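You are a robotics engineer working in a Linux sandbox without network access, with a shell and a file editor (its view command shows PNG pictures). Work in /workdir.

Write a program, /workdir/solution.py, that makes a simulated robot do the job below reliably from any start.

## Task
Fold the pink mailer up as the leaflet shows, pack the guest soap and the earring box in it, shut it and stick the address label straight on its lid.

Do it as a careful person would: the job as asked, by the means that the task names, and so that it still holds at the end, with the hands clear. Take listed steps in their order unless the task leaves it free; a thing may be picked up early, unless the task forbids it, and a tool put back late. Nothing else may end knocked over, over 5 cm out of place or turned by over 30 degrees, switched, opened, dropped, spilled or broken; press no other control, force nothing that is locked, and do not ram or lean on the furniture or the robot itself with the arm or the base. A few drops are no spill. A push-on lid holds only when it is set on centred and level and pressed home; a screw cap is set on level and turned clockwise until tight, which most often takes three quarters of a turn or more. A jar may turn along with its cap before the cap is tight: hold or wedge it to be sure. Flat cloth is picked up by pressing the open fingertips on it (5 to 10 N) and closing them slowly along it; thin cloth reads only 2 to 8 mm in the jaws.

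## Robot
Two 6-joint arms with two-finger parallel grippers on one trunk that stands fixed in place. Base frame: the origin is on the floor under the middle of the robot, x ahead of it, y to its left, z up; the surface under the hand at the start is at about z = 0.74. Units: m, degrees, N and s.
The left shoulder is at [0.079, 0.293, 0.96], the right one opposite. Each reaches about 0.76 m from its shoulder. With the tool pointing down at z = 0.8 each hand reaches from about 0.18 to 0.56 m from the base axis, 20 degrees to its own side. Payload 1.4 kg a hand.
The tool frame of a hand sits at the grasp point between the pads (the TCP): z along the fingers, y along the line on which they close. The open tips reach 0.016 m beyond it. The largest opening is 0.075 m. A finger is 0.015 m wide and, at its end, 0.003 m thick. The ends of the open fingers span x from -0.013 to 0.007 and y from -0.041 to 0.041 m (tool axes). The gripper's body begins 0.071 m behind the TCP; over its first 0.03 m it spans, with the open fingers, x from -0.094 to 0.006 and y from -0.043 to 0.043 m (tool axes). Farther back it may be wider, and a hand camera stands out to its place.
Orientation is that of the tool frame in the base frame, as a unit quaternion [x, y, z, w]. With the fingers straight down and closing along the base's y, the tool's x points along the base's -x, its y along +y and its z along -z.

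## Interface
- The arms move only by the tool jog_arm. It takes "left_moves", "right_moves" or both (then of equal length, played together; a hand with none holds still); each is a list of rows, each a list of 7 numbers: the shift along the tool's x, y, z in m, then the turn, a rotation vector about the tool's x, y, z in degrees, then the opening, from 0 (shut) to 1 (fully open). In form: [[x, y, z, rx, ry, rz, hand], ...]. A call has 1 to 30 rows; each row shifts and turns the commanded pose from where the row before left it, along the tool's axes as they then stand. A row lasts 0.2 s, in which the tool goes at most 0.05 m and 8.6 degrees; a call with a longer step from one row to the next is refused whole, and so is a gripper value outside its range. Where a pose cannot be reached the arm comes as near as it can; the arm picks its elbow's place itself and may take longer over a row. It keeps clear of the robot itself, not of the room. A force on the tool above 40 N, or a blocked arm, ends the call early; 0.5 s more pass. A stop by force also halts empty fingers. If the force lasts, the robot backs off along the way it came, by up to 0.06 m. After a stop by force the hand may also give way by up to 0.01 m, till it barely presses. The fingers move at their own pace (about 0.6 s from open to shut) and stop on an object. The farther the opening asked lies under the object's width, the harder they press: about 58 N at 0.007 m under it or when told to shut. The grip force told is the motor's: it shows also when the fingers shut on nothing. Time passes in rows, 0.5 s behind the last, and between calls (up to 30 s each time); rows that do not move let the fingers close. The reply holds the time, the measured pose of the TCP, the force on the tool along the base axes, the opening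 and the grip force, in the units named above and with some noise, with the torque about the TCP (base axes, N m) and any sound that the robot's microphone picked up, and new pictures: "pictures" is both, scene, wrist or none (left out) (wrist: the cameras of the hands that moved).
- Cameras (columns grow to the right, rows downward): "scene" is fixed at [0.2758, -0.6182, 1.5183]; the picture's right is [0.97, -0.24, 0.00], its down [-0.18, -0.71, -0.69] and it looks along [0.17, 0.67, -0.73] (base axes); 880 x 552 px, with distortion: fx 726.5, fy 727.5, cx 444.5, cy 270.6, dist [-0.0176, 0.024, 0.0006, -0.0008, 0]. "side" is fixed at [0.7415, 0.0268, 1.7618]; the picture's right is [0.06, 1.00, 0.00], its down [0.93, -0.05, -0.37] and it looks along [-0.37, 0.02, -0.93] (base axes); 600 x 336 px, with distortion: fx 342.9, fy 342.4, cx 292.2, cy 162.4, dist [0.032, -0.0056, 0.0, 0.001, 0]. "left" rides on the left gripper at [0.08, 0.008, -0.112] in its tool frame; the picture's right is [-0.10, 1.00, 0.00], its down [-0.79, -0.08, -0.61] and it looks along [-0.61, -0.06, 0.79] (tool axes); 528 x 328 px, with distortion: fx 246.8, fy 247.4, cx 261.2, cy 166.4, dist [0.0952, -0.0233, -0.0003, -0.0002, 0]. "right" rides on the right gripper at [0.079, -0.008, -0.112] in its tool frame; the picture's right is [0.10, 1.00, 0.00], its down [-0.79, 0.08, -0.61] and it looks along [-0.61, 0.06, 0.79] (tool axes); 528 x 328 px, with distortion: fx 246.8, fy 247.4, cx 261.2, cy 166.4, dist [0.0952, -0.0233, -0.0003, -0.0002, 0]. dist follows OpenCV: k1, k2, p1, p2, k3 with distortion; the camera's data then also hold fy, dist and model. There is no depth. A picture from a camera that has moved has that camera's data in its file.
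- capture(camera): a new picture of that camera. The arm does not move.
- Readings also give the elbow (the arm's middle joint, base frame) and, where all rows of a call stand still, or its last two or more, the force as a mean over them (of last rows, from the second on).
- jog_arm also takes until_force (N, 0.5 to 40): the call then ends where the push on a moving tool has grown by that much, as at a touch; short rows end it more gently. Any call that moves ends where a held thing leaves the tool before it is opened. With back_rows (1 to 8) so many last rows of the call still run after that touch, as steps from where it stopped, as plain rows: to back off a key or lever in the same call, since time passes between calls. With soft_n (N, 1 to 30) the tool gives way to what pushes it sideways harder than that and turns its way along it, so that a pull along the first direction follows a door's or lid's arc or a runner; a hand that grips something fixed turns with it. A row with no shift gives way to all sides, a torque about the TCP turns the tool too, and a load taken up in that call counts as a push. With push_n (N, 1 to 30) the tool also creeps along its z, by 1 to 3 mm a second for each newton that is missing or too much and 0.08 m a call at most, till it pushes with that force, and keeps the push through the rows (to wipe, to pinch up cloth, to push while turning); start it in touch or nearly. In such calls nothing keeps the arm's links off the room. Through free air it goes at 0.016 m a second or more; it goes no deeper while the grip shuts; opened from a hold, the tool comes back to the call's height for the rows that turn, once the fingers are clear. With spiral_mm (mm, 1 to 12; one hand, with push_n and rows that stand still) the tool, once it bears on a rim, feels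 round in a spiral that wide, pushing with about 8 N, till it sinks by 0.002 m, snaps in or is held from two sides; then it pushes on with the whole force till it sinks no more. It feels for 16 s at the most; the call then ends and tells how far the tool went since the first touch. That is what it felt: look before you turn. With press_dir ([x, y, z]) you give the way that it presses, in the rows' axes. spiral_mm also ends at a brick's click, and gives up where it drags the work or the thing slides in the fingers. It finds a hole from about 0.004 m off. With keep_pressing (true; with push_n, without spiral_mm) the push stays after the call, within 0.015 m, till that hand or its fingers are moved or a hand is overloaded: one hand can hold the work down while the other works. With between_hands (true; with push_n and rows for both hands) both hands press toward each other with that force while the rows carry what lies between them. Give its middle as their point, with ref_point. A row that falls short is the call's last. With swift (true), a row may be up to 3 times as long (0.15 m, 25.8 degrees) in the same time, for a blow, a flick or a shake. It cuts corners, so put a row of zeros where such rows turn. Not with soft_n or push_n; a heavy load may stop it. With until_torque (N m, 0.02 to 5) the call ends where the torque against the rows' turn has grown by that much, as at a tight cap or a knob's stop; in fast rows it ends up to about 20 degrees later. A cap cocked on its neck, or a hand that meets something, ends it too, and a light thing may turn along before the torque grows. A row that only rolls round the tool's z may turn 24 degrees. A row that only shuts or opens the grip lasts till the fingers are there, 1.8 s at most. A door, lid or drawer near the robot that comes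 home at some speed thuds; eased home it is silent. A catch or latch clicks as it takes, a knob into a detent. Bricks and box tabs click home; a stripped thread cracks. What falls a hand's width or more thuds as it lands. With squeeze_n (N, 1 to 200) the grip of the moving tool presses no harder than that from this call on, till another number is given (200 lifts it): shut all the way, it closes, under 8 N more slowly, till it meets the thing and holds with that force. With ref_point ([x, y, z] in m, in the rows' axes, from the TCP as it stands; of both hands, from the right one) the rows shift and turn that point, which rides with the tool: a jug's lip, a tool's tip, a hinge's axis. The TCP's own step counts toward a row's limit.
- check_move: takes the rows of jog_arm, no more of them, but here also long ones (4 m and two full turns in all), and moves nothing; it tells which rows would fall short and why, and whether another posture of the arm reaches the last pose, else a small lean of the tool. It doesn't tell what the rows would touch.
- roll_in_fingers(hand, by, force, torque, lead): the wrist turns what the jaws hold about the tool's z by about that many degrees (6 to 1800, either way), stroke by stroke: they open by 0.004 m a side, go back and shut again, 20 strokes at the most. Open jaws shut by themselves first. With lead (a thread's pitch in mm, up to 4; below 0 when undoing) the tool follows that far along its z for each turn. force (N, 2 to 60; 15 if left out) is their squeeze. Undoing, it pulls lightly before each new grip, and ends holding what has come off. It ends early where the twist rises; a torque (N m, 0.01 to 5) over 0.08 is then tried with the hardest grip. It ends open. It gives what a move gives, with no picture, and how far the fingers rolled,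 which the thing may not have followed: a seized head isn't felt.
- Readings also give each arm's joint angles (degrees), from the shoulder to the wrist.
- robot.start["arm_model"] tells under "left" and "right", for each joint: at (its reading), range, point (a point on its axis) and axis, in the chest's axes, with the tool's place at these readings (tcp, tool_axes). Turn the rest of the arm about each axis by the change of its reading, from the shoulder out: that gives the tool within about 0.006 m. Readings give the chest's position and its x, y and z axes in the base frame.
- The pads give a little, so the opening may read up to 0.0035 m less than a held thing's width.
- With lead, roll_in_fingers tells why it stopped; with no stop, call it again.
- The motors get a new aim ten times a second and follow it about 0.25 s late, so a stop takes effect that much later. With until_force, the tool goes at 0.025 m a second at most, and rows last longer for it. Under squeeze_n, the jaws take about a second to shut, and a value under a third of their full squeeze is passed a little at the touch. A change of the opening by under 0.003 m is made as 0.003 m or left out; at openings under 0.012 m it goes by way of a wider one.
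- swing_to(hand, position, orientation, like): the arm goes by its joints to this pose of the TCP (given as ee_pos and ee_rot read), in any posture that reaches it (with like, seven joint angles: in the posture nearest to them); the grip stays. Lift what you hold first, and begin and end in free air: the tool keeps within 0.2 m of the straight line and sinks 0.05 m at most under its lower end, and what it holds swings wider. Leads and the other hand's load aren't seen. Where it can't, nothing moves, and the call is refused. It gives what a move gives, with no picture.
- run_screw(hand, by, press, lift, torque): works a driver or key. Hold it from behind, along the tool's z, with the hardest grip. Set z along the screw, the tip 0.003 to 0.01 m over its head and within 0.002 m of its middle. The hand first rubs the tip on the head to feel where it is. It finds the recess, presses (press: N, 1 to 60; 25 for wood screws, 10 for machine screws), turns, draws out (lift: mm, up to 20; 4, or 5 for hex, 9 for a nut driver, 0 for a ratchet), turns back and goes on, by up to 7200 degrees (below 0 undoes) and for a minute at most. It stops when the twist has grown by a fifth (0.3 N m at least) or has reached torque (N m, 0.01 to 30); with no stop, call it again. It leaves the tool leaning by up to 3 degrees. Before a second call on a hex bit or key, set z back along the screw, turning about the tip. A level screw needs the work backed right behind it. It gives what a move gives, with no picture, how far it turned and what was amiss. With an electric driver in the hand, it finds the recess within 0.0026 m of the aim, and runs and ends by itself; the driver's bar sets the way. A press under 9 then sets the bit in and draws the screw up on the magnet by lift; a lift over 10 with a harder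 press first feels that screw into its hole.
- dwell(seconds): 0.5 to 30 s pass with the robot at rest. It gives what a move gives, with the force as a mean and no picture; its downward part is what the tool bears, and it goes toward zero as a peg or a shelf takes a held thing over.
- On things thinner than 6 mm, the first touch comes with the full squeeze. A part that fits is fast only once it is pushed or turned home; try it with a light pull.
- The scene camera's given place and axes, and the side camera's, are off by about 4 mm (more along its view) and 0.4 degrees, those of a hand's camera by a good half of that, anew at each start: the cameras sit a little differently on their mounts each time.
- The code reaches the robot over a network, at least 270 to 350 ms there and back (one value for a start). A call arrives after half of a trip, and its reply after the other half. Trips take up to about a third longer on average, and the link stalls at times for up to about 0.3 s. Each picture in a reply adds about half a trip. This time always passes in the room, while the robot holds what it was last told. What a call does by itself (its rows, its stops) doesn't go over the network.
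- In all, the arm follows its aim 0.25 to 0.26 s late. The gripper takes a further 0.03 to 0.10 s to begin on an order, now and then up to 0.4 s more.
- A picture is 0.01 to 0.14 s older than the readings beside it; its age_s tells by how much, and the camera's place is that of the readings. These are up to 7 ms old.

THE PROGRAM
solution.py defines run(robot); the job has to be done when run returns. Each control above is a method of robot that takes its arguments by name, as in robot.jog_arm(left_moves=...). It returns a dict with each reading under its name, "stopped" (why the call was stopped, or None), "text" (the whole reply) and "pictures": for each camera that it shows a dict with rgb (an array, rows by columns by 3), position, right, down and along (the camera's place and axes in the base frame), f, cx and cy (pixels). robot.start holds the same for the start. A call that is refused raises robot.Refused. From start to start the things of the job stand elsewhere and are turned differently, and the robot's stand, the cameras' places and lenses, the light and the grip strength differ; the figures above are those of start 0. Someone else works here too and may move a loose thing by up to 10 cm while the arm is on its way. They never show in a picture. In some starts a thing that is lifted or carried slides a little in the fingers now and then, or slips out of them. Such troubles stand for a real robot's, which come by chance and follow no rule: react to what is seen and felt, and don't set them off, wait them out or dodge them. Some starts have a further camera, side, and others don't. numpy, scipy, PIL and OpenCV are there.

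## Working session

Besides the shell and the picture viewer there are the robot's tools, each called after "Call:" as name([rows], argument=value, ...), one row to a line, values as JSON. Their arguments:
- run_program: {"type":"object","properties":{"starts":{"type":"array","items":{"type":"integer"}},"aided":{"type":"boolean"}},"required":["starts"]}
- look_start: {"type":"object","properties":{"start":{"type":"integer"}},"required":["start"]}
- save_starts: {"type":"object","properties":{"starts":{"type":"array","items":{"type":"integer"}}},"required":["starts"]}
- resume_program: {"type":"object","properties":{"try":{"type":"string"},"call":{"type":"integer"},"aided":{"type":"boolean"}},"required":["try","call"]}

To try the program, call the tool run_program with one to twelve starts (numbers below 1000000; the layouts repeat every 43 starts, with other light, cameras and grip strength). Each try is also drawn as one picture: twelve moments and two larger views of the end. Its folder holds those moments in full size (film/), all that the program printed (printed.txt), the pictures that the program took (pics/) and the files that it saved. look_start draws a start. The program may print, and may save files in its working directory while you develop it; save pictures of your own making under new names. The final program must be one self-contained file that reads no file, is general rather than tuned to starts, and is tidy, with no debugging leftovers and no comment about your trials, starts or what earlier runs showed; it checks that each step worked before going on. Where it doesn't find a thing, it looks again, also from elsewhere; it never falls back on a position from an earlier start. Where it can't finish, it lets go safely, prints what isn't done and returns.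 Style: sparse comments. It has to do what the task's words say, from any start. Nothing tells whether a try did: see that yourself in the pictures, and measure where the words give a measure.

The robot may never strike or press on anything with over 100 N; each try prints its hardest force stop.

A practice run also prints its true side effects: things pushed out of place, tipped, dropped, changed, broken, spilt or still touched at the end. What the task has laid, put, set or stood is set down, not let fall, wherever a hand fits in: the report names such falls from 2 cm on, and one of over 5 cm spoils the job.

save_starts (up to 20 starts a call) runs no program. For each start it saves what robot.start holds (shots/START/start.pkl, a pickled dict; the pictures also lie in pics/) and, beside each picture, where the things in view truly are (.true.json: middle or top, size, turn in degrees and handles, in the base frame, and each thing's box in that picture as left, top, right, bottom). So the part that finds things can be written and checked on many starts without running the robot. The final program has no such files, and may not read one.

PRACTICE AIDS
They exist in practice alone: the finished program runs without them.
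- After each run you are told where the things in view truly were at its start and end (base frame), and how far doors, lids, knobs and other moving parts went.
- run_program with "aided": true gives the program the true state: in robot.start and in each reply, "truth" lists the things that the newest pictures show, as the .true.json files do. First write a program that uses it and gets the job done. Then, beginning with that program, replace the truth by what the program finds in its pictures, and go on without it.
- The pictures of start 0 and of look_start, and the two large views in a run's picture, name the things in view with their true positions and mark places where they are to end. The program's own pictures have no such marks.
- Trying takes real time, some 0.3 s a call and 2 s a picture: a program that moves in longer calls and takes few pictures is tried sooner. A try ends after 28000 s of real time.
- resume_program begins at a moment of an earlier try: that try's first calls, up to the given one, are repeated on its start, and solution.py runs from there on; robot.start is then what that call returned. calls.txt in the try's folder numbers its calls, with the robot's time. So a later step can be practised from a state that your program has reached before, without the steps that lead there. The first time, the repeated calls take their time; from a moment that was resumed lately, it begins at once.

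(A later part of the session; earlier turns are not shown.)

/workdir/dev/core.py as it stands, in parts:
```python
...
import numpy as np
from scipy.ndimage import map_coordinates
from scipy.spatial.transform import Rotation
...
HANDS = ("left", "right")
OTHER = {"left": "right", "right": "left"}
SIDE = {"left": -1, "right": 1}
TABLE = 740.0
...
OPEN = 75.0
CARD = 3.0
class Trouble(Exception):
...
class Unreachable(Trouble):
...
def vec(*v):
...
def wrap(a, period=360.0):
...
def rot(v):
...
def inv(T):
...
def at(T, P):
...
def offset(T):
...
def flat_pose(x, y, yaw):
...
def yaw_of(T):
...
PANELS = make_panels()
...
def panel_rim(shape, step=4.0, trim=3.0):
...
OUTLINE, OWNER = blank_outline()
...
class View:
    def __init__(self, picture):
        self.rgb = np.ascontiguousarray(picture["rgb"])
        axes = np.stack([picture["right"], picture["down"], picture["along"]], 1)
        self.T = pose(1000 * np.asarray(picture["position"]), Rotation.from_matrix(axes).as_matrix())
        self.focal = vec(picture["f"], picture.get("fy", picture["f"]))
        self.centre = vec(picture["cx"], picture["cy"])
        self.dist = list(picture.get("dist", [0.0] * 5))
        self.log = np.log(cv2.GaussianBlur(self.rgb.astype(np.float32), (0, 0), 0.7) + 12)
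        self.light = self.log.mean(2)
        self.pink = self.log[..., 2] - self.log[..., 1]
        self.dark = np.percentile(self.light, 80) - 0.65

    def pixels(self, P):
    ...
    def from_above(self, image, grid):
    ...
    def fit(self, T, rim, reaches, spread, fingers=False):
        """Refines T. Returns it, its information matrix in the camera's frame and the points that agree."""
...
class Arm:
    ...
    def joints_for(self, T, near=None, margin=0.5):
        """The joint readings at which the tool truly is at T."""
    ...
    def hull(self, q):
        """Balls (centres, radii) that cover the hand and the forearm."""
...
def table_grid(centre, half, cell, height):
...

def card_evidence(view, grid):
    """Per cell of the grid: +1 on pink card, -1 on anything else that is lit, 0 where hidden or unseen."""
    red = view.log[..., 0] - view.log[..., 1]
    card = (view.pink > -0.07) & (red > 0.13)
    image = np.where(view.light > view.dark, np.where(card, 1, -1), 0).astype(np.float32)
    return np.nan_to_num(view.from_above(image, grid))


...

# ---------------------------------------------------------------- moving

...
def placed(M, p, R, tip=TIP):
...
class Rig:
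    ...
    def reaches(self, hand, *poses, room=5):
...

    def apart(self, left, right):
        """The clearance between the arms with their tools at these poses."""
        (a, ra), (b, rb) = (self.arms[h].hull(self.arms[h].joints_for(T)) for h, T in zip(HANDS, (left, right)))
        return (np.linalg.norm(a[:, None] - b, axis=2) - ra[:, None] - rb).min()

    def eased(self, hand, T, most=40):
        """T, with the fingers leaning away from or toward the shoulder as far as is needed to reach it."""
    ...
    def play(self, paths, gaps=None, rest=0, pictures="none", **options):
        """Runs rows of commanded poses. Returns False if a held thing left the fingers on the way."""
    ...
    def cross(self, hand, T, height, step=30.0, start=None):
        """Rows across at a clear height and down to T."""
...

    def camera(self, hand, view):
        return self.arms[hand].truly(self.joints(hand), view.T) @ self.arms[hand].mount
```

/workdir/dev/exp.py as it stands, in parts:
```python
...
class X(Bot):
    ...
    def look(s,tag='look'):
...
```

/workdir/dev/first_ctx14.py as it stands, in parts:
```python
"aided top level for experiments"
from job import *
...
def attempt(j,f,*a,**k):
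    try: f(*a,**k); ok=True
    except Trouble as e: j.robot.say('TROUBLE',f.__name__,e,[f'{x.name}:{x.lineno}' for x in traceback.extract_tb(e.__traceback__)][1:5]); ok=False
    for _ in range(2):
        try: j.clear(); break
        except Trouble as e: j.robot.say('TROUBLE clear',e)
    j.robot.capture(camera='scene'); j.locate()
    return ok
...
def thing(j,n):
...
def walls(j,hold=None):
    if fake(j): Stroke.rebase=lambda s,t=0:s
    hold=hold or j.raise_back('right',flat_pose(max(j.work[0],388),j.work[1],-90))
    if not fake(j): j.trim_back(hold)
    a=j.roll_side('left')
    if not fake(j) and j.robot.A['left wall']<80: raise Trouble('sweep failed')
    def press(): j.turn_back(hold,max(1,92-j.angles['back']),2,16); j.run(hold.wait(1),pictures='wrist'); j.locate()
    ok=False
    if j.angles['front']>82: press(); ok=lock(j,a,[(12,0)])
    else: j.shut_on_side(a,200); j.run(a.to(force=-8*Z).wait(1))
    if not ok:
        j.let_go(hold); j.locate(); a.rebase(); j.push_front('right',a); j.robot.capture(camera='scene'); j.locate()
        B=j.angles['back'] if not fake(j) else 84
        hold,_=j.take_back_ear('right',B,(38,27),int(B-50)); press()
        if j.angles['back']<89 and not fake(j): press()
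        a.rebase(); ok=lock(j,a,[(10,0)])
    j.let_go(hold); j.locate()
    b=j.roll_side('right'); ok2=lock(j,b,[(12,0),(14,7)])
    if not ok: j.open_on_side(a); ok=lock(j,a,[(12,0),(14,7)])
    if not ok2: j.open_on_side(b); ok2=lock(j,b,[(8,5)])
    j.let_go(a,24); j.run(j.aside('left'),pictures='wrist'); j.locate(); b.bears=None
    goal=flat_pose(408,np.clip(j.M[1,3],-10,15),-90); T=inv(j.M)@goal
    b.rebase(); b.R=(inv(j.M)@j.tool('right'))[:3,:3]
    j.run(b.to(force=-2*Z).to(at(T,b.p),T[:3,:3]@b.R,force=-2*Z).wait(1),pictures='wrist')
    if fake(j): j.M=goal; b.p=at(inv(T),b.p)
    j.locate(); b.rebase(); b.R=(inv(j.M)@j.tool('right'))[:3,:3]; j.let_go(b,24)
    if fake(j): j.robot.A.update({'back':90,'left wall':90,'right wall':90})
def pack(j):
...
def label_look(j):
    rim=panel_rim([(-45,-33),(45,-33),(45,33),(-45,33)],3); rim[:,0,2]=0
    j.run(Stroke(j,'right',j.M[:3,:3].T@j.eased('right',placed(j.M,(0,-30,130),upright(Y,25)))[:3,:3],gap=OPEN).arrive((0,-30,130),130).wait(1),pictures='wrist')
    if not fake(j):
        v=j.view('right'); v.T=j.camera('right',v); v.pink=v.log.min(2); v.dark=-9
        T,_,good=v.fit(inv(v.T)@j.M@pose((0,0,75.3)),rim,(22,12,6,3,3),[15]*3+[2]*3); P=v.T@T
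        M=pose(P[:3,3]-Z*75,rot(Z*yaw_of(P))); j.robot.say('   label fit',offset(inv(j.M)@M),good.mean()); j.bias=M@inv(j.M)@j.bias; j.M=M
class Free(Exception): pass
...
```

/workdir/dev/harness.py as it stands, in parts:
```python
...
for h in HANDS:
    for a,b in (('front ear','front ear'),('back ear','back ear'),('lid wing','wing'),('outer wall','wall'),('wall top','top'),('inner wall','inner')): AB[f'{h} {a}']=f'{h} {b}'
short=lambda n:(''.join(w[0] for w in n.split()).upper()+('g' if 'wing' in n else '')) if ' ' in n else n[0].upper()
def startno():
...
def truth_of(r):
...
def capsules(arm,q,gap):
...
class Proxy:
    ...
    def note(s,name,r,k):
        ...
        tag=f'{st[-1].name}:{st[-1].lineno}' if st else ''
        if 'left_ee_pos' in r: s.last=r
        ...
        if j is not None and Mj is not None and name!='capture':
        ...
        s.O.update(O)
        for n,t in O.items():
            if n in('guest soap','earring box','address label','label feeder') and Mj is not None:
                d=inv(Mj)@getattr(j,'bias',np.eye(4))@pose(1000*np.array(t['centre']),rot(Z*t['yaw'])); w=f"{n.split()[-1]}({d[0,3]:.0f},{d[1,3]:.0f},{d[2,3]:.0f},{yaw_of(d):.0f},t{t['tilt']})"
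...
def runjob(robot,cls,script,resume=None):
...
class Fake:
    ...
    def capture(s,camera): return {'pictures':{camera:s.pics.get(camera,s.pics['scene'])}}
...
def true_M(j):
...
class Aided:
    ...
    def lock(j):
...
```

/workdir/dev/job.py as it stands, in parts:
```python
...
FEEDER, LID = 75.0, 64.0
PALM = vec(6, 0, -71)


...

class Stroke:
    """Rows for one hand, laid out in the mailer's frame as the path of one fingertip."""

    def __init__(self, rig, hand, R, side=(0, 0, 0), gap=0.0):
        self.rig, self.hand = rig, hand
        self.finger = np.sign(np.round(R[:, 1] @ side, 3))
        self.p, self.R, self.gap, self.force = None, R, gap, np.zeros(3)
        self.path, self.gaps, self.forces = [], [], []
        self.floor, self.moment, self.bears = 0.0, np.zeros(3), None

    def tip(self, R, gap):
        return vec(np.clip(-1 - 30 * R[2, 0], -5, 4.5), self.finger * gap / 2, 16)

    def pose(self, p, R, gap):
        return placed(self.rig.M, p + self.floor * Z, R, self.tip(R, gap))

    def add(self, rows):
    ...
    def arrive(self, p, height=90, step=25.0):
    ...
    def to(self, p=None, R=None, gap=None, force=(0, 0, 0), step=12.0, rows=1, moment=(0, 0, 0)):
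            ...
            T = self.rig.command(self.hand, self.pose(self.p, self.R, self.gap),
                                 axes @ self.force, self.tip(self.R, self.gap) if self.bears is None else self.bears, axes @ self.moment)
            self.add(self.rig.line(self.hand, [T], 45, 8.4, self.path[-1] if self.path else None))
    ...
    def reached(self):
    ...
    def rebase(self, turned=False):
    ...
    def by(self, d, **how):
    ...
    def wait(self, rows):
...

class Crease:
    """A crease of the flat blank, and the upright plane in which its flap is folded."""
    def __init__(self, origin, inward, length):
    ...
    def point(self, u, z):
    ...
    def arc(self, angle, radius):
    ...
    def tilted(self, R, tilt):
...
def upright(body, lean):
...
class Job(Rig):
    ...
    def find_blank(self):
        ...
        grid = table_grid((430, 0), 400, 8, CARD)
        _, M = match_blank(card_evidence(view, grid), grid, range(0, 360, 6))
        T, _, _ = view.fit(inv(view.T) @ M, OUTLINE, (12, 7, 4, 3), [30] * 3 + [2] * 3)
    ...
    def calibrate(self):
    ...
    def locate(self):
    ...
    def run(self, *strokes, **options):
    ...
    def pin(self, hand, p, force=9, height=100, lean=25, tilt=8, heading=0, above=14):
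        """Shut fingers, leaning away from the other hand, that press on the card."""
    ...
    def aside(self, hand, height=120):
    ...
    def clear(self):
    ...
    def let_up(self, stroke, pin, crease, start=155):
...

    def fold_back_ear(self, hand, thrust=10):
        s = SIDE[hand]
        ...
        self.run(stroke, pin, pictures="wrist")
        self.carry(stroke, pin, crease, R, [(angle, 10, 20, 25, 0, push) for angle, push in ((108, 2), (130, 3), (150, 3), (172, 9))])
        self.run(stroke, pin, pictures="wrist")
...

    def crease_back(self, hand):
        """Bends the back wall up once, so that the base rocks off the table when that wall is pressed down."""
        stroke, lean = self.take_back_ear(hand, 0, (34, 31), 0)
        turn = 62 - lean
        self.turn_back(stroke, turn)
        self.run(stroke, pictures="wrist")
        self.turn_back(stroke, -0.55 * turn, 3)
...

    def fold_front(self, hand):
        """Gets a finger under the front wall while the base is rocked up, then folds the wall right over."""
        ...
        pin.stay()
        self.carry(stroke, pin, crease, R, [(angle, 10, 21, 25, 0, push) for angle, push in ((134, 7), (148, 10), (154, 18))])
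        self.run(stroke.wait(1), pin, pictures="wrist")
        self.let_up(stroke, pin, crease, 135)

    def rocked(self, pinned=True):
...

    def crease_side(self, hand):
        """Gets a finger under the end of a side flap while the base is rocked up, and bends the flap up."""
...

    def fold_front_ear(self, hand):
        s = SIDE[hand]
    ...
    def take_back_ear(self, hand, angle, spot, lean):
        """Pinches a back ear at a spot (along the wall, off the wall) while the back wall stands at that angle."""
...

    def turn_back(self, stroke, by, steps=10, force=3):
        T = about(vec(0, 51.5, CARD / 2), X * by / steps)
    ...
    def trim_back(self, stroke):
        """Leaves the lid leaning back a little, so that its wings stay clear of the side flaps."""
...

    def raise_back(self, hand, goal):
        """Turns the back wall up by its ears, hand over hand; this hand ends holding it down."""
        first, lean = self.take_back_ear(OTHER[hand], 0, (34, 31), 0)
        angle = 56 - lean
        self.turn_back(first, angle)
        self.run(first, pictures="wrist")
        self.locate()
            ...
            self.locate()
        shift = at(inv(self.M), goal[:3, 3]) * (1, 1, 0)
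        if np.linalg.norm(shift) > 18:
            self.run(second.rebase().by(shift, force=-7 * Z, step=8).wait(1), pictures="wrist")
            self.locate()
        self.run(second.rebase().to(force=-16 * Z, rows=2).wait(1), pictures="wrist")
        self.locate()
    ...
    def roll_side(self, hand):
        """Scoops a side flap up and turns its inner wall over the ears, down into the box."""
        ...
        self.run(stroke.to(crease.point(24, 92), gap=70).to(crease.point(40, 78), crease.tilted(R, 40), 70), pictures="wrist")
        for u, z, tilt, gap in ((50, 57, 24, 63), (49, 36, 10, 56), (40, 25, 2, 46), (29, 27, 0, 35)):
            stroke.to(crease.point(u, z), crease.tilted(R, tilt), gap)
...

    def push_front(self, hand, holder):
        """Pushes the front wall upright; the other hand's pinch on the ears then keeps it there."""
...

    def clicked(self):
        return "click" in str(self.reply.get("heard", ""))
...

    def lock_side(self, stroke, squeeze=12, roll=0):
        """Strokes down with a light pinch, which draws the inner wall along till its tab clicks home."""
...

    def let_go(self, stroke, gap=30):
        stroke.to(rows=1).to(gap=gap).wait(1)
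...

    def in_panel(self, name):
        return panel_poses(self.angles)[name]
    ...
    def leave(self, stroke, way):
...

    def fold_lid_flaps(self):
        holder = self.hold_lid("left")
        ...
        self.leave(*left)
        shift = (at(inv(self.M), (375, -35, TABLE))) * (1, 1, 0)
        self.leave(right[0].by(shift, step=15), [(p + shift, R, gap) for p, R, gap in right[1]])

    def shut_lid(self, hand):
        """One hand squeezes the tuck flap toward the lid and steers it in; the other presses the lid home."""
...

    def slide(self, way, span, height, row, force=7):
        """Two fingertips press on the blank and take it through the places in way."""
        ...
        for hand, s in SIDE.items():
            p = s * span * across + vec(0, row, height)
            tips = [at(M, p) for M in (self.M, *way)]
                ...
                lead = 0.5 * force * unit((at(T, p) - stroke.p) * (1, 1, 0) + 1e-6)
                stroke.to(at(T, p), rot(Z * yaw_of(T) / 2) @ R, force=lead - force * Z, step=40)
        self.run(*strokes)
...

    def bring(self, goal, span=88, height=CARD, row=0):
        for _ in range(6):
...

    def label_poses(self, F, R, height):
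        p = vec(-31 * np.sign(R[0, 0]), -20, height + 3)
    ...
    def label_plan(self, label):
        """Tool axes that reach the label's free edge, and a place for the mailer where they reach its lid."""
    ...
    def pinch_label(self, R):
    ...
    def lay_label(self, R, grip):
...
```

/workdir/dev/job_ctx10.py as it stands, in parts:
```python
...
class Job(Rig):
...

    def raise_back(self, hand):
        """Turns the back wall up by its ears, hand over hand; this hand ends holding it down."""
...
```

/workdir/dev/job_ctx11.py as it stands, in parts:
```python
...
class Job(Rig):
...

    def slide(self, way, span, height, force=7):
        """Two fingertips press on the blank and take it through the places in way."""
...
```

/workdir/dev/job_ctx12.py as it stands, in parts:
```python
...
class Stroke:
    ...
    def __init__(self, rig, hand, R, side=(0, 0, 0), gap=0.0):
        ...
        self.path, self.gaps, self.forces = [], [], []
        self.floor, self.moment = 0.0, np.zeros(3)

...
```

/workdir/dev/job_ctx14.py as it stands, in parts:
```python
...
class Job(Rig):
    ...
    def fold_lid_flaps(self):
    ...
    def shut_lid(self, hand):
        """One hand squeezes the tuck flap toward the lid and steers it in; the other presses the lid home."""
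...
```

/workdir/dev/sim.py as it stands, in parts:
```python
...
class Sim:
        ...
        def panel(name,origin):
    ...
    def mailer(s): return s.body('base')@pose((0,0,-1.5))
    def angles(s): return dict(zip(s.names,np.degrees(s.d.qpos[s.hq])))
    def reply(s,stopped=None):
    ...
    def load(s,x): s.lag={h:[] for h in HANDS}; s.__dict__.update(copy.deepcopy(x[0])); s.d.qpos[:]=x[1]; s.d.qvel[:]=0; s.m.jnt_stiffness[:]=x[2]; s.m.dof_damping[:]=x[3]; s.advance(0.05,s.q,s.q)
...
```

```bash
cd /workdir; python3 - <<'E'
import re
s=open('dev/core.py').read()
a=s.index('def card_evidence'); b=s.index('# ---------------------------------------------------------------- moving')
s=s[:a]+'''def rectangle(x, y):
    return [(-x, -y), (x, -y), (x, y), (-x, y)]


def evidence(view, kind, grid):
    """Per cell of the grid: +1 on that colour, -1 on anything else that is lit, 0 where hidden or unseen."""
    image = np.where(view.light > view.dark, np.where(view.colour(kind) > 0, 1, -1), 0).astype(np.float32)
    return np.nan_to_num(view.from_above(image, grid))


def match(seen, grid, shapes, yaws, border=20):
    """The best score and pose of the shapes on a map of evidence."""
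    cell = grid[0, 1, 0] - grid[0, 0, 0]
    half = int((max(np.linalg.norm(shape, axis=1).max() for shape in shapes) + border) / cell) + 1
    padded = np.pad(seen, half).astype(np.float32)
    best = (-np.inf,)
    for yaw in yaws:
        mask = np.zeros((2 * half + 1,) * 2, np.uint8)
        R = rot((0, 0, yaw))[:2, :2]
        for shape in shapes:
            cv2.fillPoly(mask, [np.round(16 * (np.array(shape) @ R.T / cell + half)).astype(np.int32)], 1, shift=4)
        ring = cv2.dilate(mask, np.ones((int(2 * border / cell) | 1,) * 2, np.uint8))
        score = cv2.matchTemplate(padded, 2.0 * mask.astype(np.float32) - ring, cv2.TM_CCORR) / ring.sum()
        j, i = np.unravel_index(score.argmax(), score.shape)
        if score[j, i] > best[0]:
            best = (score[j, i], flat_pose(*grid[j, i, :2], yaw))
    return best


def match_blank(view, grid, yaws):
    return match(evidence(view, "card", grid), grid, [panel[3] for panel in PANELS.values()], yaws)


'''+s[b:]
s=s.replace('''        self.dark = np.percentile(self.light, 80) - 0.65
''','''        self.red = self.log[..., 0] - self.log[..., 1]
        self.dark = np.percentile(self.light, 80) - 0.65

    def colour(self, kind):
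        """A picture that is above zero where it shows that kind of thing."""
        if kind == "card":
            return np.minimum(self.pink + 0.1, self.red - 0.13)
        if kind == "paper":
            return np.minimum(self.pink + 0.16, self.red + 0.15)
        if kind == "label":
            return np.minimum(self.pink + 0.14, 0.11 - abs(self.red))
        if kind == "earring box":
            return -0.2 - self.red
        wood = self.pink[::4, ::4][(self.pink[::4, ::4] < -0.17) & (self.light[::4, ::4] > self.dark)]
        return np.clip(np.median(np.r_[wood, -0.3]), -0.38, -0.24) - 0.13 - self.pink
''')
s=s.replace('''    def camera(self, hand, view):''','''    def look(self, camera):
        """A picture with its camera's true place."""
        view = self.view(camera)
        if camera in HANDS:
            view.T = self.camera(camera, view)
        return view

    def camera(self, hand, view):''')
s=s.replace('''    def apart(self, left, right):''','''    def balls(self, hand, T):
        return self.arms[hand].hull(self.arms[hand].joints_for(T))

    def apart(self, left, right):''').replace('''(self.arms[h].hull(self.arms[h].joints_for(T)) for h, T in zip(HANDS, (left, right)))''','''self.balls("left", left), self.balls("right", right)''')
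open('dev/core.py','w').write(s)

s=open('dev/job.py').read()
s=s.replace('match_blank(card_evidence(view, grid), grid,','match_blank(view, grid,')
s=s.replace('''    def __init__(self, rig, hand, R, side=(0, 0, 0), gap=0.0):
        self.rig, self.hand = rig, hand
''','''    def __init__(self, rig, hand, R, side=(0, 0, 0), gap=0.0, frame=None):
        self.rig, self.hand, self.frame = rig, hand, frame
''')
s=s.replace('''    def tip(self, R, gap):
        return vec(np.clip''','''    @property
    def M(self):
        return self.rig.M if self.frame is None else self.frame

    def tip(self, R, gap):
        return vec(np.clip''')
a=s.index('class Stroke'); b=s.index('class Crease')
t=s[a:b].replace('self.rig.M','self.M').replace('return self.M if self.frame','return self.rig.M if self.frame').replace("self.tip(self.R, self.gap) if self.bears is None else self.bears","self.tip(self.R, self.gap)").replace("self.floor, self.moment, self.bears = 0.0, np.zeros(3), None","self.floor, self.moment = 0.0, np.zeros(3)")
s=s[:a]+t+s[b:]
s=s.replace("((108, 2), (130, 3), (150, 3), (172, 9))","((108, 2), (130, 3), (150, 3), (171, 7))")
s=s.replace('''        stroke, lean = self.take_back_ear(hand, 0, (34, 31), 0)
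        turn = 62 - lean
''','''        stroke, lean = self.take_back_ear(hand, 0, (34, 31), 0)
        self.haul(stroke, self.work)
        turn = 62 - lean
''')
s=s.replace('''((134, 7), (148, 10), (154, 18))])
        self.run(stroke.wait(1), pin, pictures="wrist")
        self.let_up(stroke, pin, crease, 135)
''','''((134, 7), (148, 10), (158, 18))])
        self.run(stroke.wait(1), pin, pictures="wrist")
        self.press_front(stroke, pin, crease)
        self.let_up(stroke, pin, crease, 135)

    def press_front(self, stroke, pin, crease):
        """The pinning hand helps to press the front wall flat, so that it springs back to about upright."""
        s, home = SIDE[pin.hand], pin.p
        pin.to(rows=2).by(Z * 42, step=21).to((s * 38, -7, 43), step=20).to((s * 38, -7, 24), force=-4 * Z)
        self.run(pin, stroke.to(force=-20 * Z, rows=2))
        pin.to((s * 38, -6, 10), force=-21 * Z, rows=4).wait(1)
        stroke.to(crease.arc(173, 52), force=-21 * Z, rows=4).wait(1)
        self.run(pin, stroke, pictures="wrist")
        pin.to((s * 38, -7, 43), step=14).to(home + Z * 42, step=20).to(home + 8 * Z, step=18).to(home, force=-20 * Z, rows=3)
        self.run(pin, stroke.to(crease.arc(160, 51), force=-16 * Z, rows=2))
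''')
s=s.replace('''    def turn_back(self, stroke''','''    def astray(self, goal, shift, turn):
        d = inv(self.M) @ goal
        return np.linalg.norm(d[:2, 3]) > shift or abs(yaw_of(d)) > turn

    def haul(self, stroke, goal, force=2):
        """Slides the mailer to the goal by what the stroke's fingers hold."""
        for _ in range(2):
            if self.astray(goal, 10, 3):
                T, p, R = inv(self.M) @ goal, stroke.p, stroke.R
                self.run(stroke.to(at(T, p), T[:3, :3] @ R, force=-force * Z, step=14).wait(1), pictures="wrist")
                self.M, stroke.p, stroke.R = goal, p, R
                self.locate()
                stroke.rebase(True)

    def square(self):
        hand = "right" if self.angles["right back ear"] > 70 else "left"
        stroke, _ = self.take_back_ear(hand, self.angles["back"], (34, 31), 0)
        self.haul(stroke, self.work)
        self.run(stroke.to(gap=36).wait(1).by(vec(0, -10, 55), step=25))

    def turn_back(self, stroke''')
s=s.replace('''    def raise_back(self, hand, goal):''','''    def raise_back(self, hand):''')
s=s.replace('''        first, lean = self.take_back_ear(OTHER[hand], 0, (34, 31), 0)
        angle = 56 - lean
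''','''        first, lean = self.take_back_ear(OTHER[hand], 0, (34, 31), 0)
        self.haul(first, self.work)
        angle = 56 - lean
''')
s=s.replace('''        shift = at(inv(self.M), goal[:3, 3]) * (1, 1, 0)
        if np.linalg.norm(shift) > 18:
            self.run(second.rebase().by(shift, force=-7 * Z, step=8).wait(1), pictures="wrist")
            self.locate()
''','''        self.haul(second.rebase(), flat_pose(max(self.work[0, 3], 390), self.work[1, 3], yaw_of(self.work)), 7)
''')
a=s.index('        for u, z, tilt, gap in ((50, 57'); b=s.index('    def push_front')
s=s[:a]+'''        for u, z, tilt, gap in ((50, 57, 24, 63), (49, 36, 10, 56), (40, 25, 2, 46), (29, 22, 0, 35)):
            stroke.to(crease.point(u, z), crease.tilted(R, tilt), gap)
        self.run(stroke, pictures="wrist", squeeze_n=200)
        self.run(stroke.to(crease.point(21, 21) - 4 * Y, upright(Y, 44), 25, rows=2).wait(1), pictures="wrist")
        stroke.p, stroke.finger = stroke.p + s * X * stroke.gap / 2, 0
        return stroke

    def shut_on_side(self, stroke, squeeze, force=4):
        stroke.gap = 0
        stroke.to(stroke.p * (0, 1, 1) + SIDE[stroke.hand] * 90 * X).wait(2)
        self.run(stroke.to(force=-force * Z, rows=2).wait(2), squeeze_n=squeeze, pictures="wrist")
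        return self.clicked()

'''+s[b:]
a=s.index('    def push_front'); b=s.index('    def clicked')
s=s[:a]+s[b:]
a=s.index('    def lock_side'); b=s.index('    def let_go')
s=s[:a]+'''    def stroke_side(self, stroke, squeeze, roll):
        """Strokes down with a light pinch, which draws the inner wall along till its tab clicks home."""
        s, locked = SIDE[stroke.hand], False
        self.run(stroke.to(rows=2).wait(2), squeeze_n=squeeze)
        R = rot(-s * roll * Y) @ stroke.R
        for force in (1.1 * squeeze, 1.1 * squeeze + 5):
            locked |= self.clicked()
            stroke.by(-5 * Z, R=R, force=-force * Z, moment=-s * Y * 0.04 * squeeze * (roll > 0), rows=4)
            self.run(stroke.wait(1), pictures="wrist")
        locked |= self.clicked()
        stroke.rebase(True).R = rot(s * roll * Y) @ stroke.R
        self.run(stroke.to(force=-10 * Z, rows=2).wait(2), squeeze_n=200, pictures="wrist")
        return locked or self.clicked()

    def open_on_side(self, stroke, height):
        stroke.to(rows=1).to(gap=21).wait(2).to((SIDE[stroke.hand] * 87, 14, height), upright(Y, 44), step=8)
        self.run(stroke.wait(1), pictures="wrist")

    def lock_side(self, stroke):
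        """Pinches the two walls of a side together, in several ways, till the tab clicks into its slot."""
        if self.clicked() | self.shut_on_side(stroke, 200, 10) or self.stroke_side(stroke, 10, 0):
            return True
        for squeeze, roll in ((14, 7), (10, 0)):
            self.open_on_side(stroke, 32)
            if self.shut_on_side(stroke, squeeze) | self.stroke_side(stroke, squeeze, roll):
                return True
        return False

'''+s[b:]
s=s.replace('''    def in_panel(self''','''    def build_walls(self):
        hold = self.raise_back("right")
        self.trim_back(hold)
        left = self.roll_side("left")
        self.locate()
        if self.angles["left wall"] < 78:
            raise Trouble("a side wall did not come up")
        self.turn_back(hold, max(1, 91 - self.angles["back"]), 2, 16)
        self.run(hold.wait(1), pictures="wrist")
        locked = self.lock_side(left)
        self.let_go(hold)
        self.locate()
        right = self.roll_side("right")
        self.lock_side(right)
        if not locked:
            self.open_on_side(left, 21)
            self.lock_side(left)
        self.let_go(left, 24)
        self.run(self.aside("left"), pictures="wrist")
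        self.locate()
        self.haul(right.rebase(True), self.place_for(LID_ZONE, LID_PLACES))
        self.let_go(right, 24)

    def in_panel(self''')
s=s.replace('''        shift = (at(inv(self.M), (375, -35, TABLE))) * (1, 1, 0)
        self.leave(right[0].by(shift, step=15), [(p + shift, R, gap) for p, R, gap in right[1]])
''','''        self.haul(right[0], self.place_for(np.zeros((1, 3)), SHUT_PLACES), 0)
        self.leave(*right)
''')
open('dev/job.py','w').write(s)
E
grep -n "carry_thing" -A16 dev/job.py | head -5; cat dev/dry.py
```

```text
590:    def carry_thing(self, hand, start, goal, lean, width):
591-        """Takes a flat thing across its X, from one pose to another (both in the mailer's frame)."""
592-        tip, R = vec(0, 4, 6), upright(Y, lean)
593-        stroke = Stroke(self, hand, start[:3, :3] @ R, gap=OPEN).arrive(at(start, tip + 30 * Z), 120)
594-        self.run(stroke.to(at(start, tip)).wait(1), pictures="wrist")
import sys,os; sys.path.insert(0,'/workdir/dev'); sys.path.insert(0,'/workdir')
import solution, harness
for n in sys.argv[1:]:
    os.makedirs(f'/tmp/d_start{n}',exist_ok=True); os.chdir(f'/tmp/d_start{n}')
    f=harness.Fake(int(n),getattr(solution,'RESS',{}).get(int(n))); solution.run(f); print(n,'calls',f.n,'sim time',round(f.r['clock']))
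```

```bash
cd /workdir; python3 - <<'E'
s=open('dev/job.py').read()
a=s.index('    def carry_thing'); b=s.index('    def slide(')
s=s[:a]+'''    def grips(self, name, leans, skews=(0,)):
        """Frames on a thing (the jaws close along X) and leans with which the left hand reaches it."""
        width, length, _ = THINGS[name]
        others = [P[:3, 3] for other, P in self.things.items() if other != name]
        for skew, lean in itertools.product(skews, leans):
            frames = [self.things[name] @ pose(R=rot(Z * (turn + skew))) for turn in range(0, 360, 90 if width == length else 180)]
            crowding = lambda F: sum(max(0, 50 - np.linalg.norm(at(F, (x, 4, 0)) - p)) for p in others for x in (-42, 42))
            for F in sorted(frames, key=lambda F: abs(wrap(yaw_of(F) + 120)) + 8 * crowding(F)):
                if self.reaches("left", *(placed(F, (0, 4, z), upright(Y, lean)) for z in (6, 60)), room=10):
                    yield F, lean

    def take(self, name, leans, skews=(0,)):
        """Picks a thing up a little. Returns the stroke and the hand's lean."""
        stroke = None
        for _ in range(4):
            F, lean = next(self.grips(name, leans, skews), (None, None))
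            if F is None:
                raise Unreachable(f"the {name} is out of reach")
            stroke = Stroke(self, "left", upright(Y, lean), gap=OPEN, frame=F).arrive((0, 4, 42), 42 if stroke else 100)
            self.run(stroke.wait(1), pictures="wrist")
            before = self.things[name]
            self.spot(name)
            if np.linalg.norm((inv(before) @ self.things[name])[:2, 3]) < 8:
                break
        stroke.frame = self.things[name] @ inv(before) @ F
        self.run(stroke.to((0, 4, 30)).to((0, 4, 6)).wait(1), pictures="wrist")
        stroke.gap = 0
        self.run(stroke.wait(6), squeeze_n=16)
        self.check_hold(name, self.run(stroke.by(Z * 30).wait(1), pictures="wrist"))
        return stroke, lean

    def check_hold(self, name, kept):
        if not kept or abs(self.width("left") - THINGS[name][0] - 2) > 8:
            raise Trouble(f"the {name} is not in the fingers")

    def put(self, name, stroke, height):
        self.check_hold(name, self.run(stroke.to((0, 4, height + 16), step=14).to((0, 4, height + 6), force=-2 * Z, step=5).wait(1)))
        self.run(stroke.to(gap=self.width("left") + 10, rows=1).wait(2), pictures="wrist")
        self.things[name] = stroke.M

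    def in_the_way(self, P, way):
        shapes = [np.array(panel[3], np.float32) for panel in PANELS.values()]
        points = [tuple(at(inv(M), P[:3, 3])[:2]) for M in way]
        return max(cv2.pointPolygonTest(shape, p, True) for shape in shapes for p in points) > -62

    def park(self, name, way):
        """Sets a thing down where the blank will not touch it and where it can be taken for packing."""
        others = [P[:3, 3] for other, P in self.things.items() if other != name]
        spots = [flat_pose(x, y, 0) for y in (330, 365, 400, 435, 470) for x in (390, 440, 490, 540)]
        spot = min(spots, key=lambda P: 100 * self.in_the_way(P, way) + sum(max(0, 105 - np.linalg.norm(P[:3, 3] - p)) for p in others))
        stroke, lean = self.take(name, (10, 20, 0, 30, 40, 50), (0, 15, -15, 30, -30))
        for F in (spot @ pose(R=rot(Z * yaw)) for yaw in (-110, -90, -135, -70, -160, -45)):
            if self.reaches("left", *(placed(F, (0, 4, z), upright(Y, a)) for z in (6, 60) for a in (lean, PACK_LEAN)), room=10):
                break
        else:
            F = stroke.M
        stroke = Stroke(self, "left", stroke.R, frame=F).arrive((0, 4, 36), 36)
        self.put(name, stroke, 0)
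        self.run(stroke.by(Z * 45, step=23))

    def pack(self, name):
        if not any(self.grips(name, [PACK_LEAN])):
            self.park(name, [self.M])
        stroke, _ = self.take(name, [PACK_LEAN])
        x = THINGS[name][2]
        stroke = Stroke(self, "left", stroke.R, frame=self.M @ pose((x, 2, 0))).arrive((-185 - x, -30, 38), 36)
        self.check_hold(name, self.run(stroke.by(Z * 44, step=22), pictures="wrist"))
        self.locate()
        stroke.frame = self.M @ pose((x, 2, 0))
        self.check_hold(name, self.run(stroke.to((0, -10, 82), step=35).to((0, 4, 76)).wait(1), pictures="wrist"))
        self.put(name, stroke, CARD)
        self.run(stroke.to((0, -6, 80), step=20).by(vec(0, -45, 25), step=26), pictures="wrist")

    def intrusion(self, P):
        """How deep points lie in the feeder or the leaflet."""
        F, L = at(inv(self.feeder), P), at(inv(self.leaflet), P)
        feeder = np.minimum(60 - abs(F[..., 0]), 68 - abs(F[..., 1] - 41))
        return np.maximum(feeder, np.minimum(200 - abs(L[..., 0]), L[..., 1] + 30))

    def place_for(self, zone, places):
        """Of the places (x, y, turn, cost), the best at which the zone stays clear."""
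        cost = lambda x, y, turn, cost: cost + max(0, self.intrusion(at(flat_pose(x, y, turn - 90), zone)).max() + 12)
        x, y, turn, _ = min(places, key=lambda place: cost(*place))
        return flat_pose(x, y, turn - 90)

    def way_to(self, goal, cell=20, notch=7.5):
        """Poses of the flat blank from here to the goal, on which it brushes against as little as possible."""
        steps = np.arange(-8, 10), np.arange(-17, 15), np.arange(0, 360, notch)
        x, y, yaw = goal[0, 3] + cell * steps[0], goal[1, 3] + cell * steps[1], yaw_of(goal) + steps[2]
        turned = np.array([OUTLINE[::5, 0] @ rot(Z * a).T for a in yaw])
        toll = np.full((len(x), len(y), len(yaw)), 1e6)
        for i, j in itertools.product(range(1, len(x) - 1), range(1, len(y) - 1)):
            P = turned + (x[i], y[j], TABLE)
            depth = np.maximum(self.intrusion(P), 178 - P[..., 0]).max(1)
            remote = max(0, np.hypot(x[i] - 60, abs(y[j]) + 212) - 575) + max(0, min(goal[0, 3], self.M[0, 3]) - 20 - x[i])
            toll[i, j] = np.maximum(depth + 20, 0) ** 2 / 300 + remote / 15
        length = np.linalg.norm(np.indices((3, 3, 3)) - 1, axis=0)
        cost = np.full(toll.shape, 1e9)
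        end = cost_start = (8, 17, 0)
        cost[end] = 0
        for _ in range(60):
            cost = np.minimum(cost, grey_erosion(cost, structure=-length, mode="wrap") + toll)
        node = (np.clip(abs(x - self.M[0, 3]).argmin(), 1, len(x) - 2), np.clip(abs(y - self.M[1, 3]).argmin(), 1, len(y) - 2),
                int(np.round((yaw_of(self.M) - yaw_of(goal)) / notch)))
        track = [node]
        while cost[node[0], node[1], node[2] % len(yaw)] > 0:
            near = cost[node[0] - 1:node[0] + 2, node[1] - 1:node[1] + 2].take(node[2] + np.arange(-1, 2), 2, mode="wrap") + length
            near[1, 1, 1] = np.inf
            node = tuple(np.add(node, np.unravel_index(near.argmin(), near.shape)) - 1)
            track.append(node)
        track = np.array([(x[i], y[j], yaw_of(goal) + k * notch) for i, j, k in track])
        track[0] = *self.M[:2, 3], track[0, 2] + wrap(yaw_of(self.M) - track[0, 2])
        for _ in range(3):
            track[1:-1] = (track[:-2] + track[1:-1] + track[2:]) / 3
        return [flat_pose(*node) for node in track]

'''.replace("end = cost_start = (8, 17, 0)\n        cost[end] = 0","cost[8, 17, 0] = 0")+s[b:]
s=s.replace("force=lead - force * Z, step=40)","force=lead - force * Z, step=15)")
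a=s.index('    def bring('); b=s.index('    def label_poses')
s=s[:a]+'''    def bring_blank(self):
        way = self.way_to(self.work)
        for name in THINGS:
            if self.in_the_way(self.things[name], way[1:] + [self.work]):
                self.park(name, way)
                self.clear()
        turns = np.cumsum([0] + [wrap(yaw_of(b) - yaw_of(a)) for a, b in zip(way, way[1:])])
        share = abs(turns[-1]) / max(1, np.ceil(abs(turns[-1]) / 66))
        count = len(way) if share == abs(turns[-1]) else np.argmax(abs(turns) > share)
        self.slide(way[1:count] or [self.work], 88, CARD)

    def bring_box(self, goal):
        turn, shift = np.clip(wrap(yaw_of(goal) - yaw_of(self.M)), -60, 60), goal[:3, 3] - self.M[:3, 3]
        count = int(max(abs(turn) / 5, np.linalg.norm(shift) / 12, 2))
        self.slide([pose(self.M[:3, 3] + s * shift, rot(Z * s * turn) @ self.M[:3, :3])
                    for s in np.arange(1, count + 1) / count], 60, LID)

    def survey(self):
        """Looks over the table with both hands' cameras for the things, the label and the leaflet."""
        views = []
        for x, lean in ((310, 0), (380, 27)):
            paths = {h: self.cross(h, self.eased(h, placed(flat_pose(x, -s * 250, -90), (0, 0, 230), upright(Y, lean))), TABLE + 140)
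                     for h, s in SIDE.items()}
            self.play(paths, rest=1, pictures="both")
            views += [self.look(h) for h in HANDS]
        grid = table_grid((760, 0), 330, 6, 0)
        seen = sum(evidence(view, "paper", grid) for view in views) * (grid[..., 0] > 540)
        _, self.leaflet = match(np.clip(seen, -1, 1), grid, [rectangle(200, 30)], range(-108, -71, 3), 40)
        return views

    def until(self, done, step, *args, tries=3):
        """Repeats a step till it is seen to have worked."""
        why = "it did not take"
        for _ in range(tries):
            if done():
                return
            try:
                step(*args)
            except Trouble as trouble:
                why = self.note(trouble)
            self.clear()
        if not done():
            raise Trouble(f"{step.__name__.replace('_', ' ')} failed: {why}")

    def bent(self, name, angle):
        return lambda: self.angles[name] > angle

    def keep_square(self, shift=25, turn=7):
        if self.astray(self.work, shift, turn):
            self.until(lambda: not self.astray(self.work, shift, turn), self.square, tries=2)

    def arrange(self):
        self.work = self.place_for(WORK_ZONE, WORK_PLACES)
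        ready = lambda: not self.astray(self.work, 28, 10) and not any(self.in_the_way(P, [self.work]) for P in self.things.values())
        self.until(ready, self.bring_blank, tries=7)

    def make_creases(self):
        for hand in HANDS[::-1]:
            self.until(self.bent(hand + " back ear", 70), self.fold_back_ear, hand, tries=4)
            self.keep_square(35, 12)
        self.until(self.bent("back", 13), self.crease_back, "right")
        self.until(self.bent("front", 83.5), self.fold_front, "left", tries=4)
        self.keep_square()
        for hand in HANDS:
            self.until(self.bent(hand + " front ear", 70), self.fold_front_ear, hand)
        self.keep_square()
        for hand in HANDS:
            self.until(self.bent(hand + " wall", 15), self.crease_side, hand)

'''+s[b:]
s=s.replace("    def slide(self, way, span, height, row, force=7):","    def slide(self, way, span, height, force=7):").replace("p = s * span * across + vec(0, row, height)","p = s * span * across + height * Z")
s=s.replace('''PALM = vec(6, 0, -71)
''','''PACK_LEAN = 32
# Width between the jaws, length, and place (X) in the mailer.
THINGS = {"guest soap": (45, 70, -33), "earring box": (50, 50, 31)}


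def dotted(*corners):
    return panel_rim(list(corners), 15, 0)[:, 0]


# Where the blank or a low part of a hand comes, and where the arms can do that part of the work.
WORK_ZONE = np.r_[OUTLINE[::3, 0], dotted((135, -160), (320, -160), (320, 40), (205, 60), (205, 175), (135, 175))]
WORK_PLACES = [(x, y, 0, abs(x - 405) / 6 + abs(y) / 8) for x in range(350, 461, 5) for y in range(-60, 131, 10)]
LID_ZONE = dotted((135, 0), (330, 0), (330, 90), (135, 90))
LID_PLACES = [(408, 0, 0, 0)]
SHUT_PLACES = [(375, -35, 0, 0)]
''')
open('dev/job.py','w').write(s)
s=open('dev/core.py').read()
s=s.replace("import re\n","import itertools\nimport re\n").replace("import map_coordinates","import grey_erosion, map_coordinates")
open('dev/core.py','w').write(s)
E
cat > dev/first.py <<'E'
"aided top level for experiments"
from job import *
from harness import *
fake=lambda j:isinstance(j.robot.rb,Fake)
SETS={'fold_back_ear':lambda h:{h+' back ear':90},'crease_back':lambda h:{'back':20},'fold_front':lambda h:{'front':88,'back':8},'fold_front_ear':lambda h:{h+' front ear':90},
      'crease_side':lambda h:{h+' wall':35},'roll_side':lambda h:{h+' wall':90,h+' top':85,h+' inner':95},'raise_back':lambda h:{'back':87},'fold_lid_flaps':lambda:{'tuck':88,'left wing':90,'right wing':90},'shut_lid':lambda h:{'lid':90},'scoop':None}
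class Dev(Aided):
    def note(j,e):
        j.robot.say('TROUBLE',str(e)[:110],[f'{x.name}:{x.lineno}' for x in traceback.extract_tb(e.__traceback__)][1:5]); return e
    def locate(j):
        if not fake(j):
            pics=j.reply.get('pictures') or {}
            for c in (*HANDS,'scene'):
                if c not in pics: r=j.robot.capture(camera=c)
            t=truth_of(r)[0]
            if t is not None: j.M=j.bias@flat_pose(1000*t['centre'][0],1000*t['centre'][1],t['yaw'])
            elif true_M(j) is not None: j.M=j.bias@true_M(j)
        j.angles={**{n:0 for n in PANELS},**j.robot.A}
    def truth(j,n):
        t=j.robot.O.get(n) or common.load(startno()%43)[1][n]
        return j.bias@flat_pose(1000*t['centre'][0],1000*t['centre'][1],t['yaw']+90*(n=='guest soap'))
    def spot(j,n):
        if not fake(j): j.things[n]=j.truth(n)
    def survey(j):
        if fake(j):
            j.look=lambda h:View(j.robot.start['pictures']['scene'])
        super().survey(); j.__dict__.pop('look',None)
        j.things={n:j.truth(n) for n in THINGS}; j.feeder=j.truth('address label'); j.robot.say('   leaflet',at(j.leaflet,(0,-30,0))[:2],round(yaw_of(j.leaflet)))
def faked(cls):
    "in dry runs the ops are taken to work"
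    for n,f in SETS.items():
        if f is None: continue
        def wrap_(n=n,f=f,old=getattr(cls,n)):
            def g(j,*a):
                if n=='fold_front': j.robot.A['front']=0
                r=old(j,*a); j.robot.A.update(f(*a)); j.locate(); return r
            g.__name__=n; return g
        setattr(cls,n,wrap_())
    oc=cls.carry
    def carry(j,st,pin,cr,R,keys):
        if cr.length==60.5: j.robot.A['front']=keys[-1][0]
        return oc(j,st,pin,cr,R,keys)
    cls.carry=carry; cls.clicked=lambda j:True; cls.check_hold=lambda *a:0; cls.trim_back=lambda *a:0
    Stroke.rebase=lambda s,t=0:s; Stroke.stay=lambda s:0; Stroke.touched=lambda s,h:0; Stroke.reached=lambda s:s.p
    op=cls.put
    def put(j,n,st,h): j.width=lambda h:THINGS[n][0]; op(j,n,st,h); del j.width
    cls.put=put
    orb=cls.raise_back
    def rb(j,h): j.robot.A['back']=88; return orb(j,h)
    cls.raise_back=rb
def attempt(j,f,*a,**k):
    try: f(*a,**k); ok=True
    except Trouble as e: j.note(e); ok=False
    for _ in range(2):
        try: j.clear(); break
        except Trouble as e: j.robot.say('TROUBLE clear',e)
    return ok
def label_look(j):
    rim=panel_rim([(-45,-33),(45,-33),(45,33),(-45,33)],3); rim[:,0,2]=0
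    j.run(Stroke(j,'right',j.M[:3,:3].T@j.eased('right',placed(j.M,(0,-30,130),upright(Y,25)))[:3,:3],gap=OPEN).arrive((0,-30,130),130).wait(1),pictures='wrist')
    if not fake(j):
        v=j.view('right'); v.T=j.camera('right',v); v.pink=v.log.min(2); v.dark=-9
        T,_,good=v.fit(inv(v.T)@j.M@pose((0,0,75.3)),rim,(22,12,6,3,3),[15]*3+[2]*3); P=v.T@T
        M=pose(P[:3,3]-Z*75,rot(Z*yaw_of(P))); j.robot.say('   label fit',offset(inv(j.M)@M),good.mean()); j.bias=M@inv(j.M)@j.bias; j.M=M
def label(j,lay):
    take,layR,M=j.label_plan(j.truth('address label')); j.robot.say('   plan',take[:,2]*10,take[:,0]*10,M[:2,3],round(yaw_of(M)))
    if lay: attempt(j,j.until,lambda:not j.astray(M,22,8),j.bring_box,M)
    M,b=j.M,j.bias
    try:
        j.M=j.truth('address label'); label_look(j)
        st=j.pinch_label(take); grip=st.p*(1,1,0)+3*Z
        j.run(st.by(28*Z).wait(1),pictures='wrist'); j.robot.say('   up',st.reached()[2]-FEEDER)
        j.run(st.by(vec(0,-12,25)),pictures='wrist'); j.robot.capture(camera='scene')
    finally: j.M,j.bias=M,b
    if lay: j.lay_label(layR,grip)
def script(j,frm=0):
    if fake(j) and not hasattr(type(j),'isfaked'): faked(type(j)); type(j).isfaked=1
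    say=lambda t:j.robot.say('##',t,j.M[:2,3],round(yaw_of(j.M)))
    if frm<=0:
        j.find_blank(); j.calibrate(); j.lock(); j.locate(); j.survey(); j.clear(); j.arrange(); say(f'arranged for {j.work[:2,3]} {yaw_of(j.work):.0f}')
    if frm<=1:
        try: j.make_creases()
        except Trouble as e:
            j.note(e)
            if j.angles['front']<75: return
            j.robot.A['front']=j.angles['front']=90; j.make_creases()
        say('creased')
    if frm<=2: attempt(j,j.build_walls); say('walls')
    if min(j.angles['left wall'],j.angles['right wall'])<80: return
    if frm<=3:
        for n in THINGS:
            inside=lambda:(abs((inv(j.M)@j.things[n])[:2,3])<(70,35)).all()
            def pack(): 
                try: j.pack(n)
                finally: j.robot.capture(camera='scene'); j.spot(n)
            attempt(j,j.until,inside,pack,tries=2)
        say('packed')
    if frm<=4: attempt(j,j.fold_lid_flaps); say('flaps')
    if frm<=5 and min(j.angles[n] for n in('tuck','left wing','right wing'))>60: attempt(j,j.shut_lid,'left'); say('shut')
    if j.angles['lid']>70: attempt(j,label,j,True); say('labelled')
E
cat > solution.py <<'E'
import sys; sys.path.insert(0,'/workdir/dev')
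from first import *
class J(Dev,Job): pass
def run(robot): runjob(robot,J,script)
E
export OMP_NUM_THREADS=1; time python3 dev/dry.py 4; grep -E '^(##|TROUBLE|   )' /tmp/d_start4/log.txt
```

```text
call 22 clearance (28, 'body', 'finger', 9)
call 28 clearance (31, 'finger', 'body', 9)
call 105 clearance (34, 'j4', 'body', 8)
call 106 clearance (34, 'j4', 'body', 0)
call 108 clearance (34, 'j4', 'body', 2)
call 148 clearance (26, 'finger', 'body', 7)
call 149 clearance (33, 'finger', 'body', 0)
call 150 clearance (38, 'finger', 'body', 0)
call 151 clearance (27, 'tip', 'body', 0)
call 152 clearance (32, 'finger', 'tip', 1)
call 153 clearance (37, 'finger', 'tip', 0)
call 156 clearance (33, 'body', 'finger', 24)
call 157 clearance (35, 'body', 'finger', 0)
4 calls 158 sim time 483
   leaflet [760.  124.4] -87
## arranged for [405.  30.] -90 [405.  30.] -90
## creased [405.  30.] -90
## walls [408.   0.] -90
## packed [408.   0.] -90
## flaps [375. -35.] -90
## shut [375. -35.] -90
   plan [ 0.   9.7 -2.6] [10.  0.  0.] [420. -25.] -105
   up 30.588190451025213
## labelled [420. -25.] -105
real	0m6.773s
user	0m6.544s
sys	0m0.118s
```

```bash
cd /workdir; cat > /tmp/fmap.py <<'E'
import sys,os; sys.path.insert(0,'/workdir/dev')
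import first; from first import *
os.makedirs('/tmp/d_start4',exist_ok=True); os.chdir('/tmp/d_start4')
class J(Dev,Job): pass
faked(J)
def trial(stage,x,y,t,zone=None):
    f=Fake(4); f.warn=-99; p=Proxy(f); p.snap=lambda:0; p.note=lambda *a:0; j=J(p); p.job=j
    j.M=j.work=flat_pose(x,y,t-90); j.bias=np.eye(4); j.haul=lambda *a:0; j.place_for=lambda *a:j.M; j.locate(); j.clear(); f.worst=(999,); f.trace=[]
    try:
        if stage=='crease':
            for op,a in [('fold_back_ear',h) for h in HANDS]+[('crease_back','right'),('fold_front','left')]+[(o,h) for o in('fold_front_ear','crease_side') for h in HANDS]:
                getattr(j,op)(a); j.clear()
        else:
            p.A.update({'front':88,'back':8,'left wall':35,'right wall':35}); 
            if stage!='walls': p.A.update({'back':87,'left wall':90,'right wall':90})
            if stage=='shut': p.A.update(tuck=88)
            j.locate(); op=stage
            if stage=='walls': j.build_walls()
            if stage=='flaps':
                for xx in (-33,31):
                    st=Stroke(j,'left',upright(Y,32),frame=j.M@pose((xx,2,0))).arrive((-185-xx,-30,38),36); j.run(st.by(44*Z).to((0,-10,82),step=35).to((0,4,9)).to((0,-6,80)).by(vec(0,-45,25)))
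                j.clear(); j.fold_lid_flaps()
            if stage=='shut': j.shut_lid('left')
            j.clear()
    except Trouble as e:
        return 'U:'+[x.name for x in traceback.extract_tb(e.__traceback__)][1][-6:]
    if zone is not None:
        for n,q,g in f.trace:
            for h in HANDS:
                for nm,a,b,r in capsules(f.arms[h],q[h],g[h]):
                    for s in (0,.5,1):
                        P=at(inv(j.M),a+s*(b-a))
                        if P[2]-r<80: zone.append((*P,r))
    w=f.worst; return f"{w[0]}{w[1][0]}{w[2][0]}"
if __name__=='__main__':
    stage=sys.argv[1]; xs,ys,ts=[eval(a) for a in sys.argv[2:5]]
    for t in ts:
        print(stage,'turn',t,'y:',*[f'{y:>8}' for y in ys])
        for x in xs: print(f'{x:>16}',*[f'{trial(stage,x,y,t):>8}' for y in ys],flush=True)
E
export OMP_NUM_THREADS=1; (python3 /tmp/fmap.py crease '(350,370,400,430,460)' '(-60,-20,20,60,100,140)' '(0,)' > /tmp/o1 2>&1; python3 /tmp/fmap.py shut '(355,375,400,425,450)' '(-70,-35,0,35,70,110)' '(0,)' >> /tmp/o1 2>&1) & (python3 /tmp/fmap.py walls '(370,390,410,430,460)' '(-60,-20,20,60,100,140)' '(0,)'; python3 /tmp/fmap.py flaps '(380,400,420,440)' '(-60,-20,20,60,100,140)' '(0,-15,15)') > /tmp/o2 2>&1; wait; cat /tmp/o1 /tmp/o2 | grep -v SHORT
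```

```text
crease turn 0 y:      -60      -20       20       60      100      140
             350     29fb     31fb     31bf     29bf     28bf     24bf
             370     29fb     30fb     30bf     29bf     26bf     23bf
             400     27fb     29fb     29bf     27bf     24bf     24bf
             430     25fb     27fb     27bf     25bf     24bf      U:g
             460     24fb     25fb     25bf     24bf      U:g      U:g
shut turn 0 y:      -70      -35        0       35       70      110
             355     50bb     50bb     50bb     50bb     50bb     50bb
             375     50bb     50bb     50bb     50bb     50bb     50bb
             400     50bb     50bb     50bb     50bb     50bb     50bb
             425      U:g     49bb     49bb     49bb     49bb     49bb
             450      U:g      U:g      U:g     49bb     49bb     49bb
walls turn 0 y:      -60      -20       20       60      100      140
             370     36rB     37rB     37lB     36lB     34lB     33lB
             390     50jj     49jj     49jj     49jj     50jj     52jj
             410     52jj     51jj     51jj     51jj     52jj     54jj
             430     54jj     53jj     53jj     53jj     54jj     55jj
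             460     57jj     56jj     55jj     56jj     56jj U:_walls
flaps turn 0 y:      -60      -20       20       60      100      140
             380      U:g     32lB     32lB      U:g      U:g      U:g
             400     32jb     33jb     35jb      U:g      U:g      U:g
             420     33jb     34jb     36jb      U:g      U:g      U:g
             440     34jb     35jb     36jb      U:g      U:g      U:g
flaps turn -15 y:      -60      -20       20       60      100      140
             380     48jf      U:g      U:g      U:g      U:g      U:g
             400      U:g      U:g      U:g      U:g      U:g      U:g
             420      U:g      U:g      U:g      U:g      U:g      U:g
             440      U:g      U:g      U:g      U:g      U:g      U:g
flaps turn 15 y:      -60      -20       20       60      100      140
             380      U:g      U:g      U:g      U:g      U:g      U:g
             400      U:g      U:g      U:g      U:g      U:g      U:g
             420      U:g      U:g      U:g      U:g      U:g      U:g
             440      U:g      U:g      U:g      U:g      U:g      U:g
```

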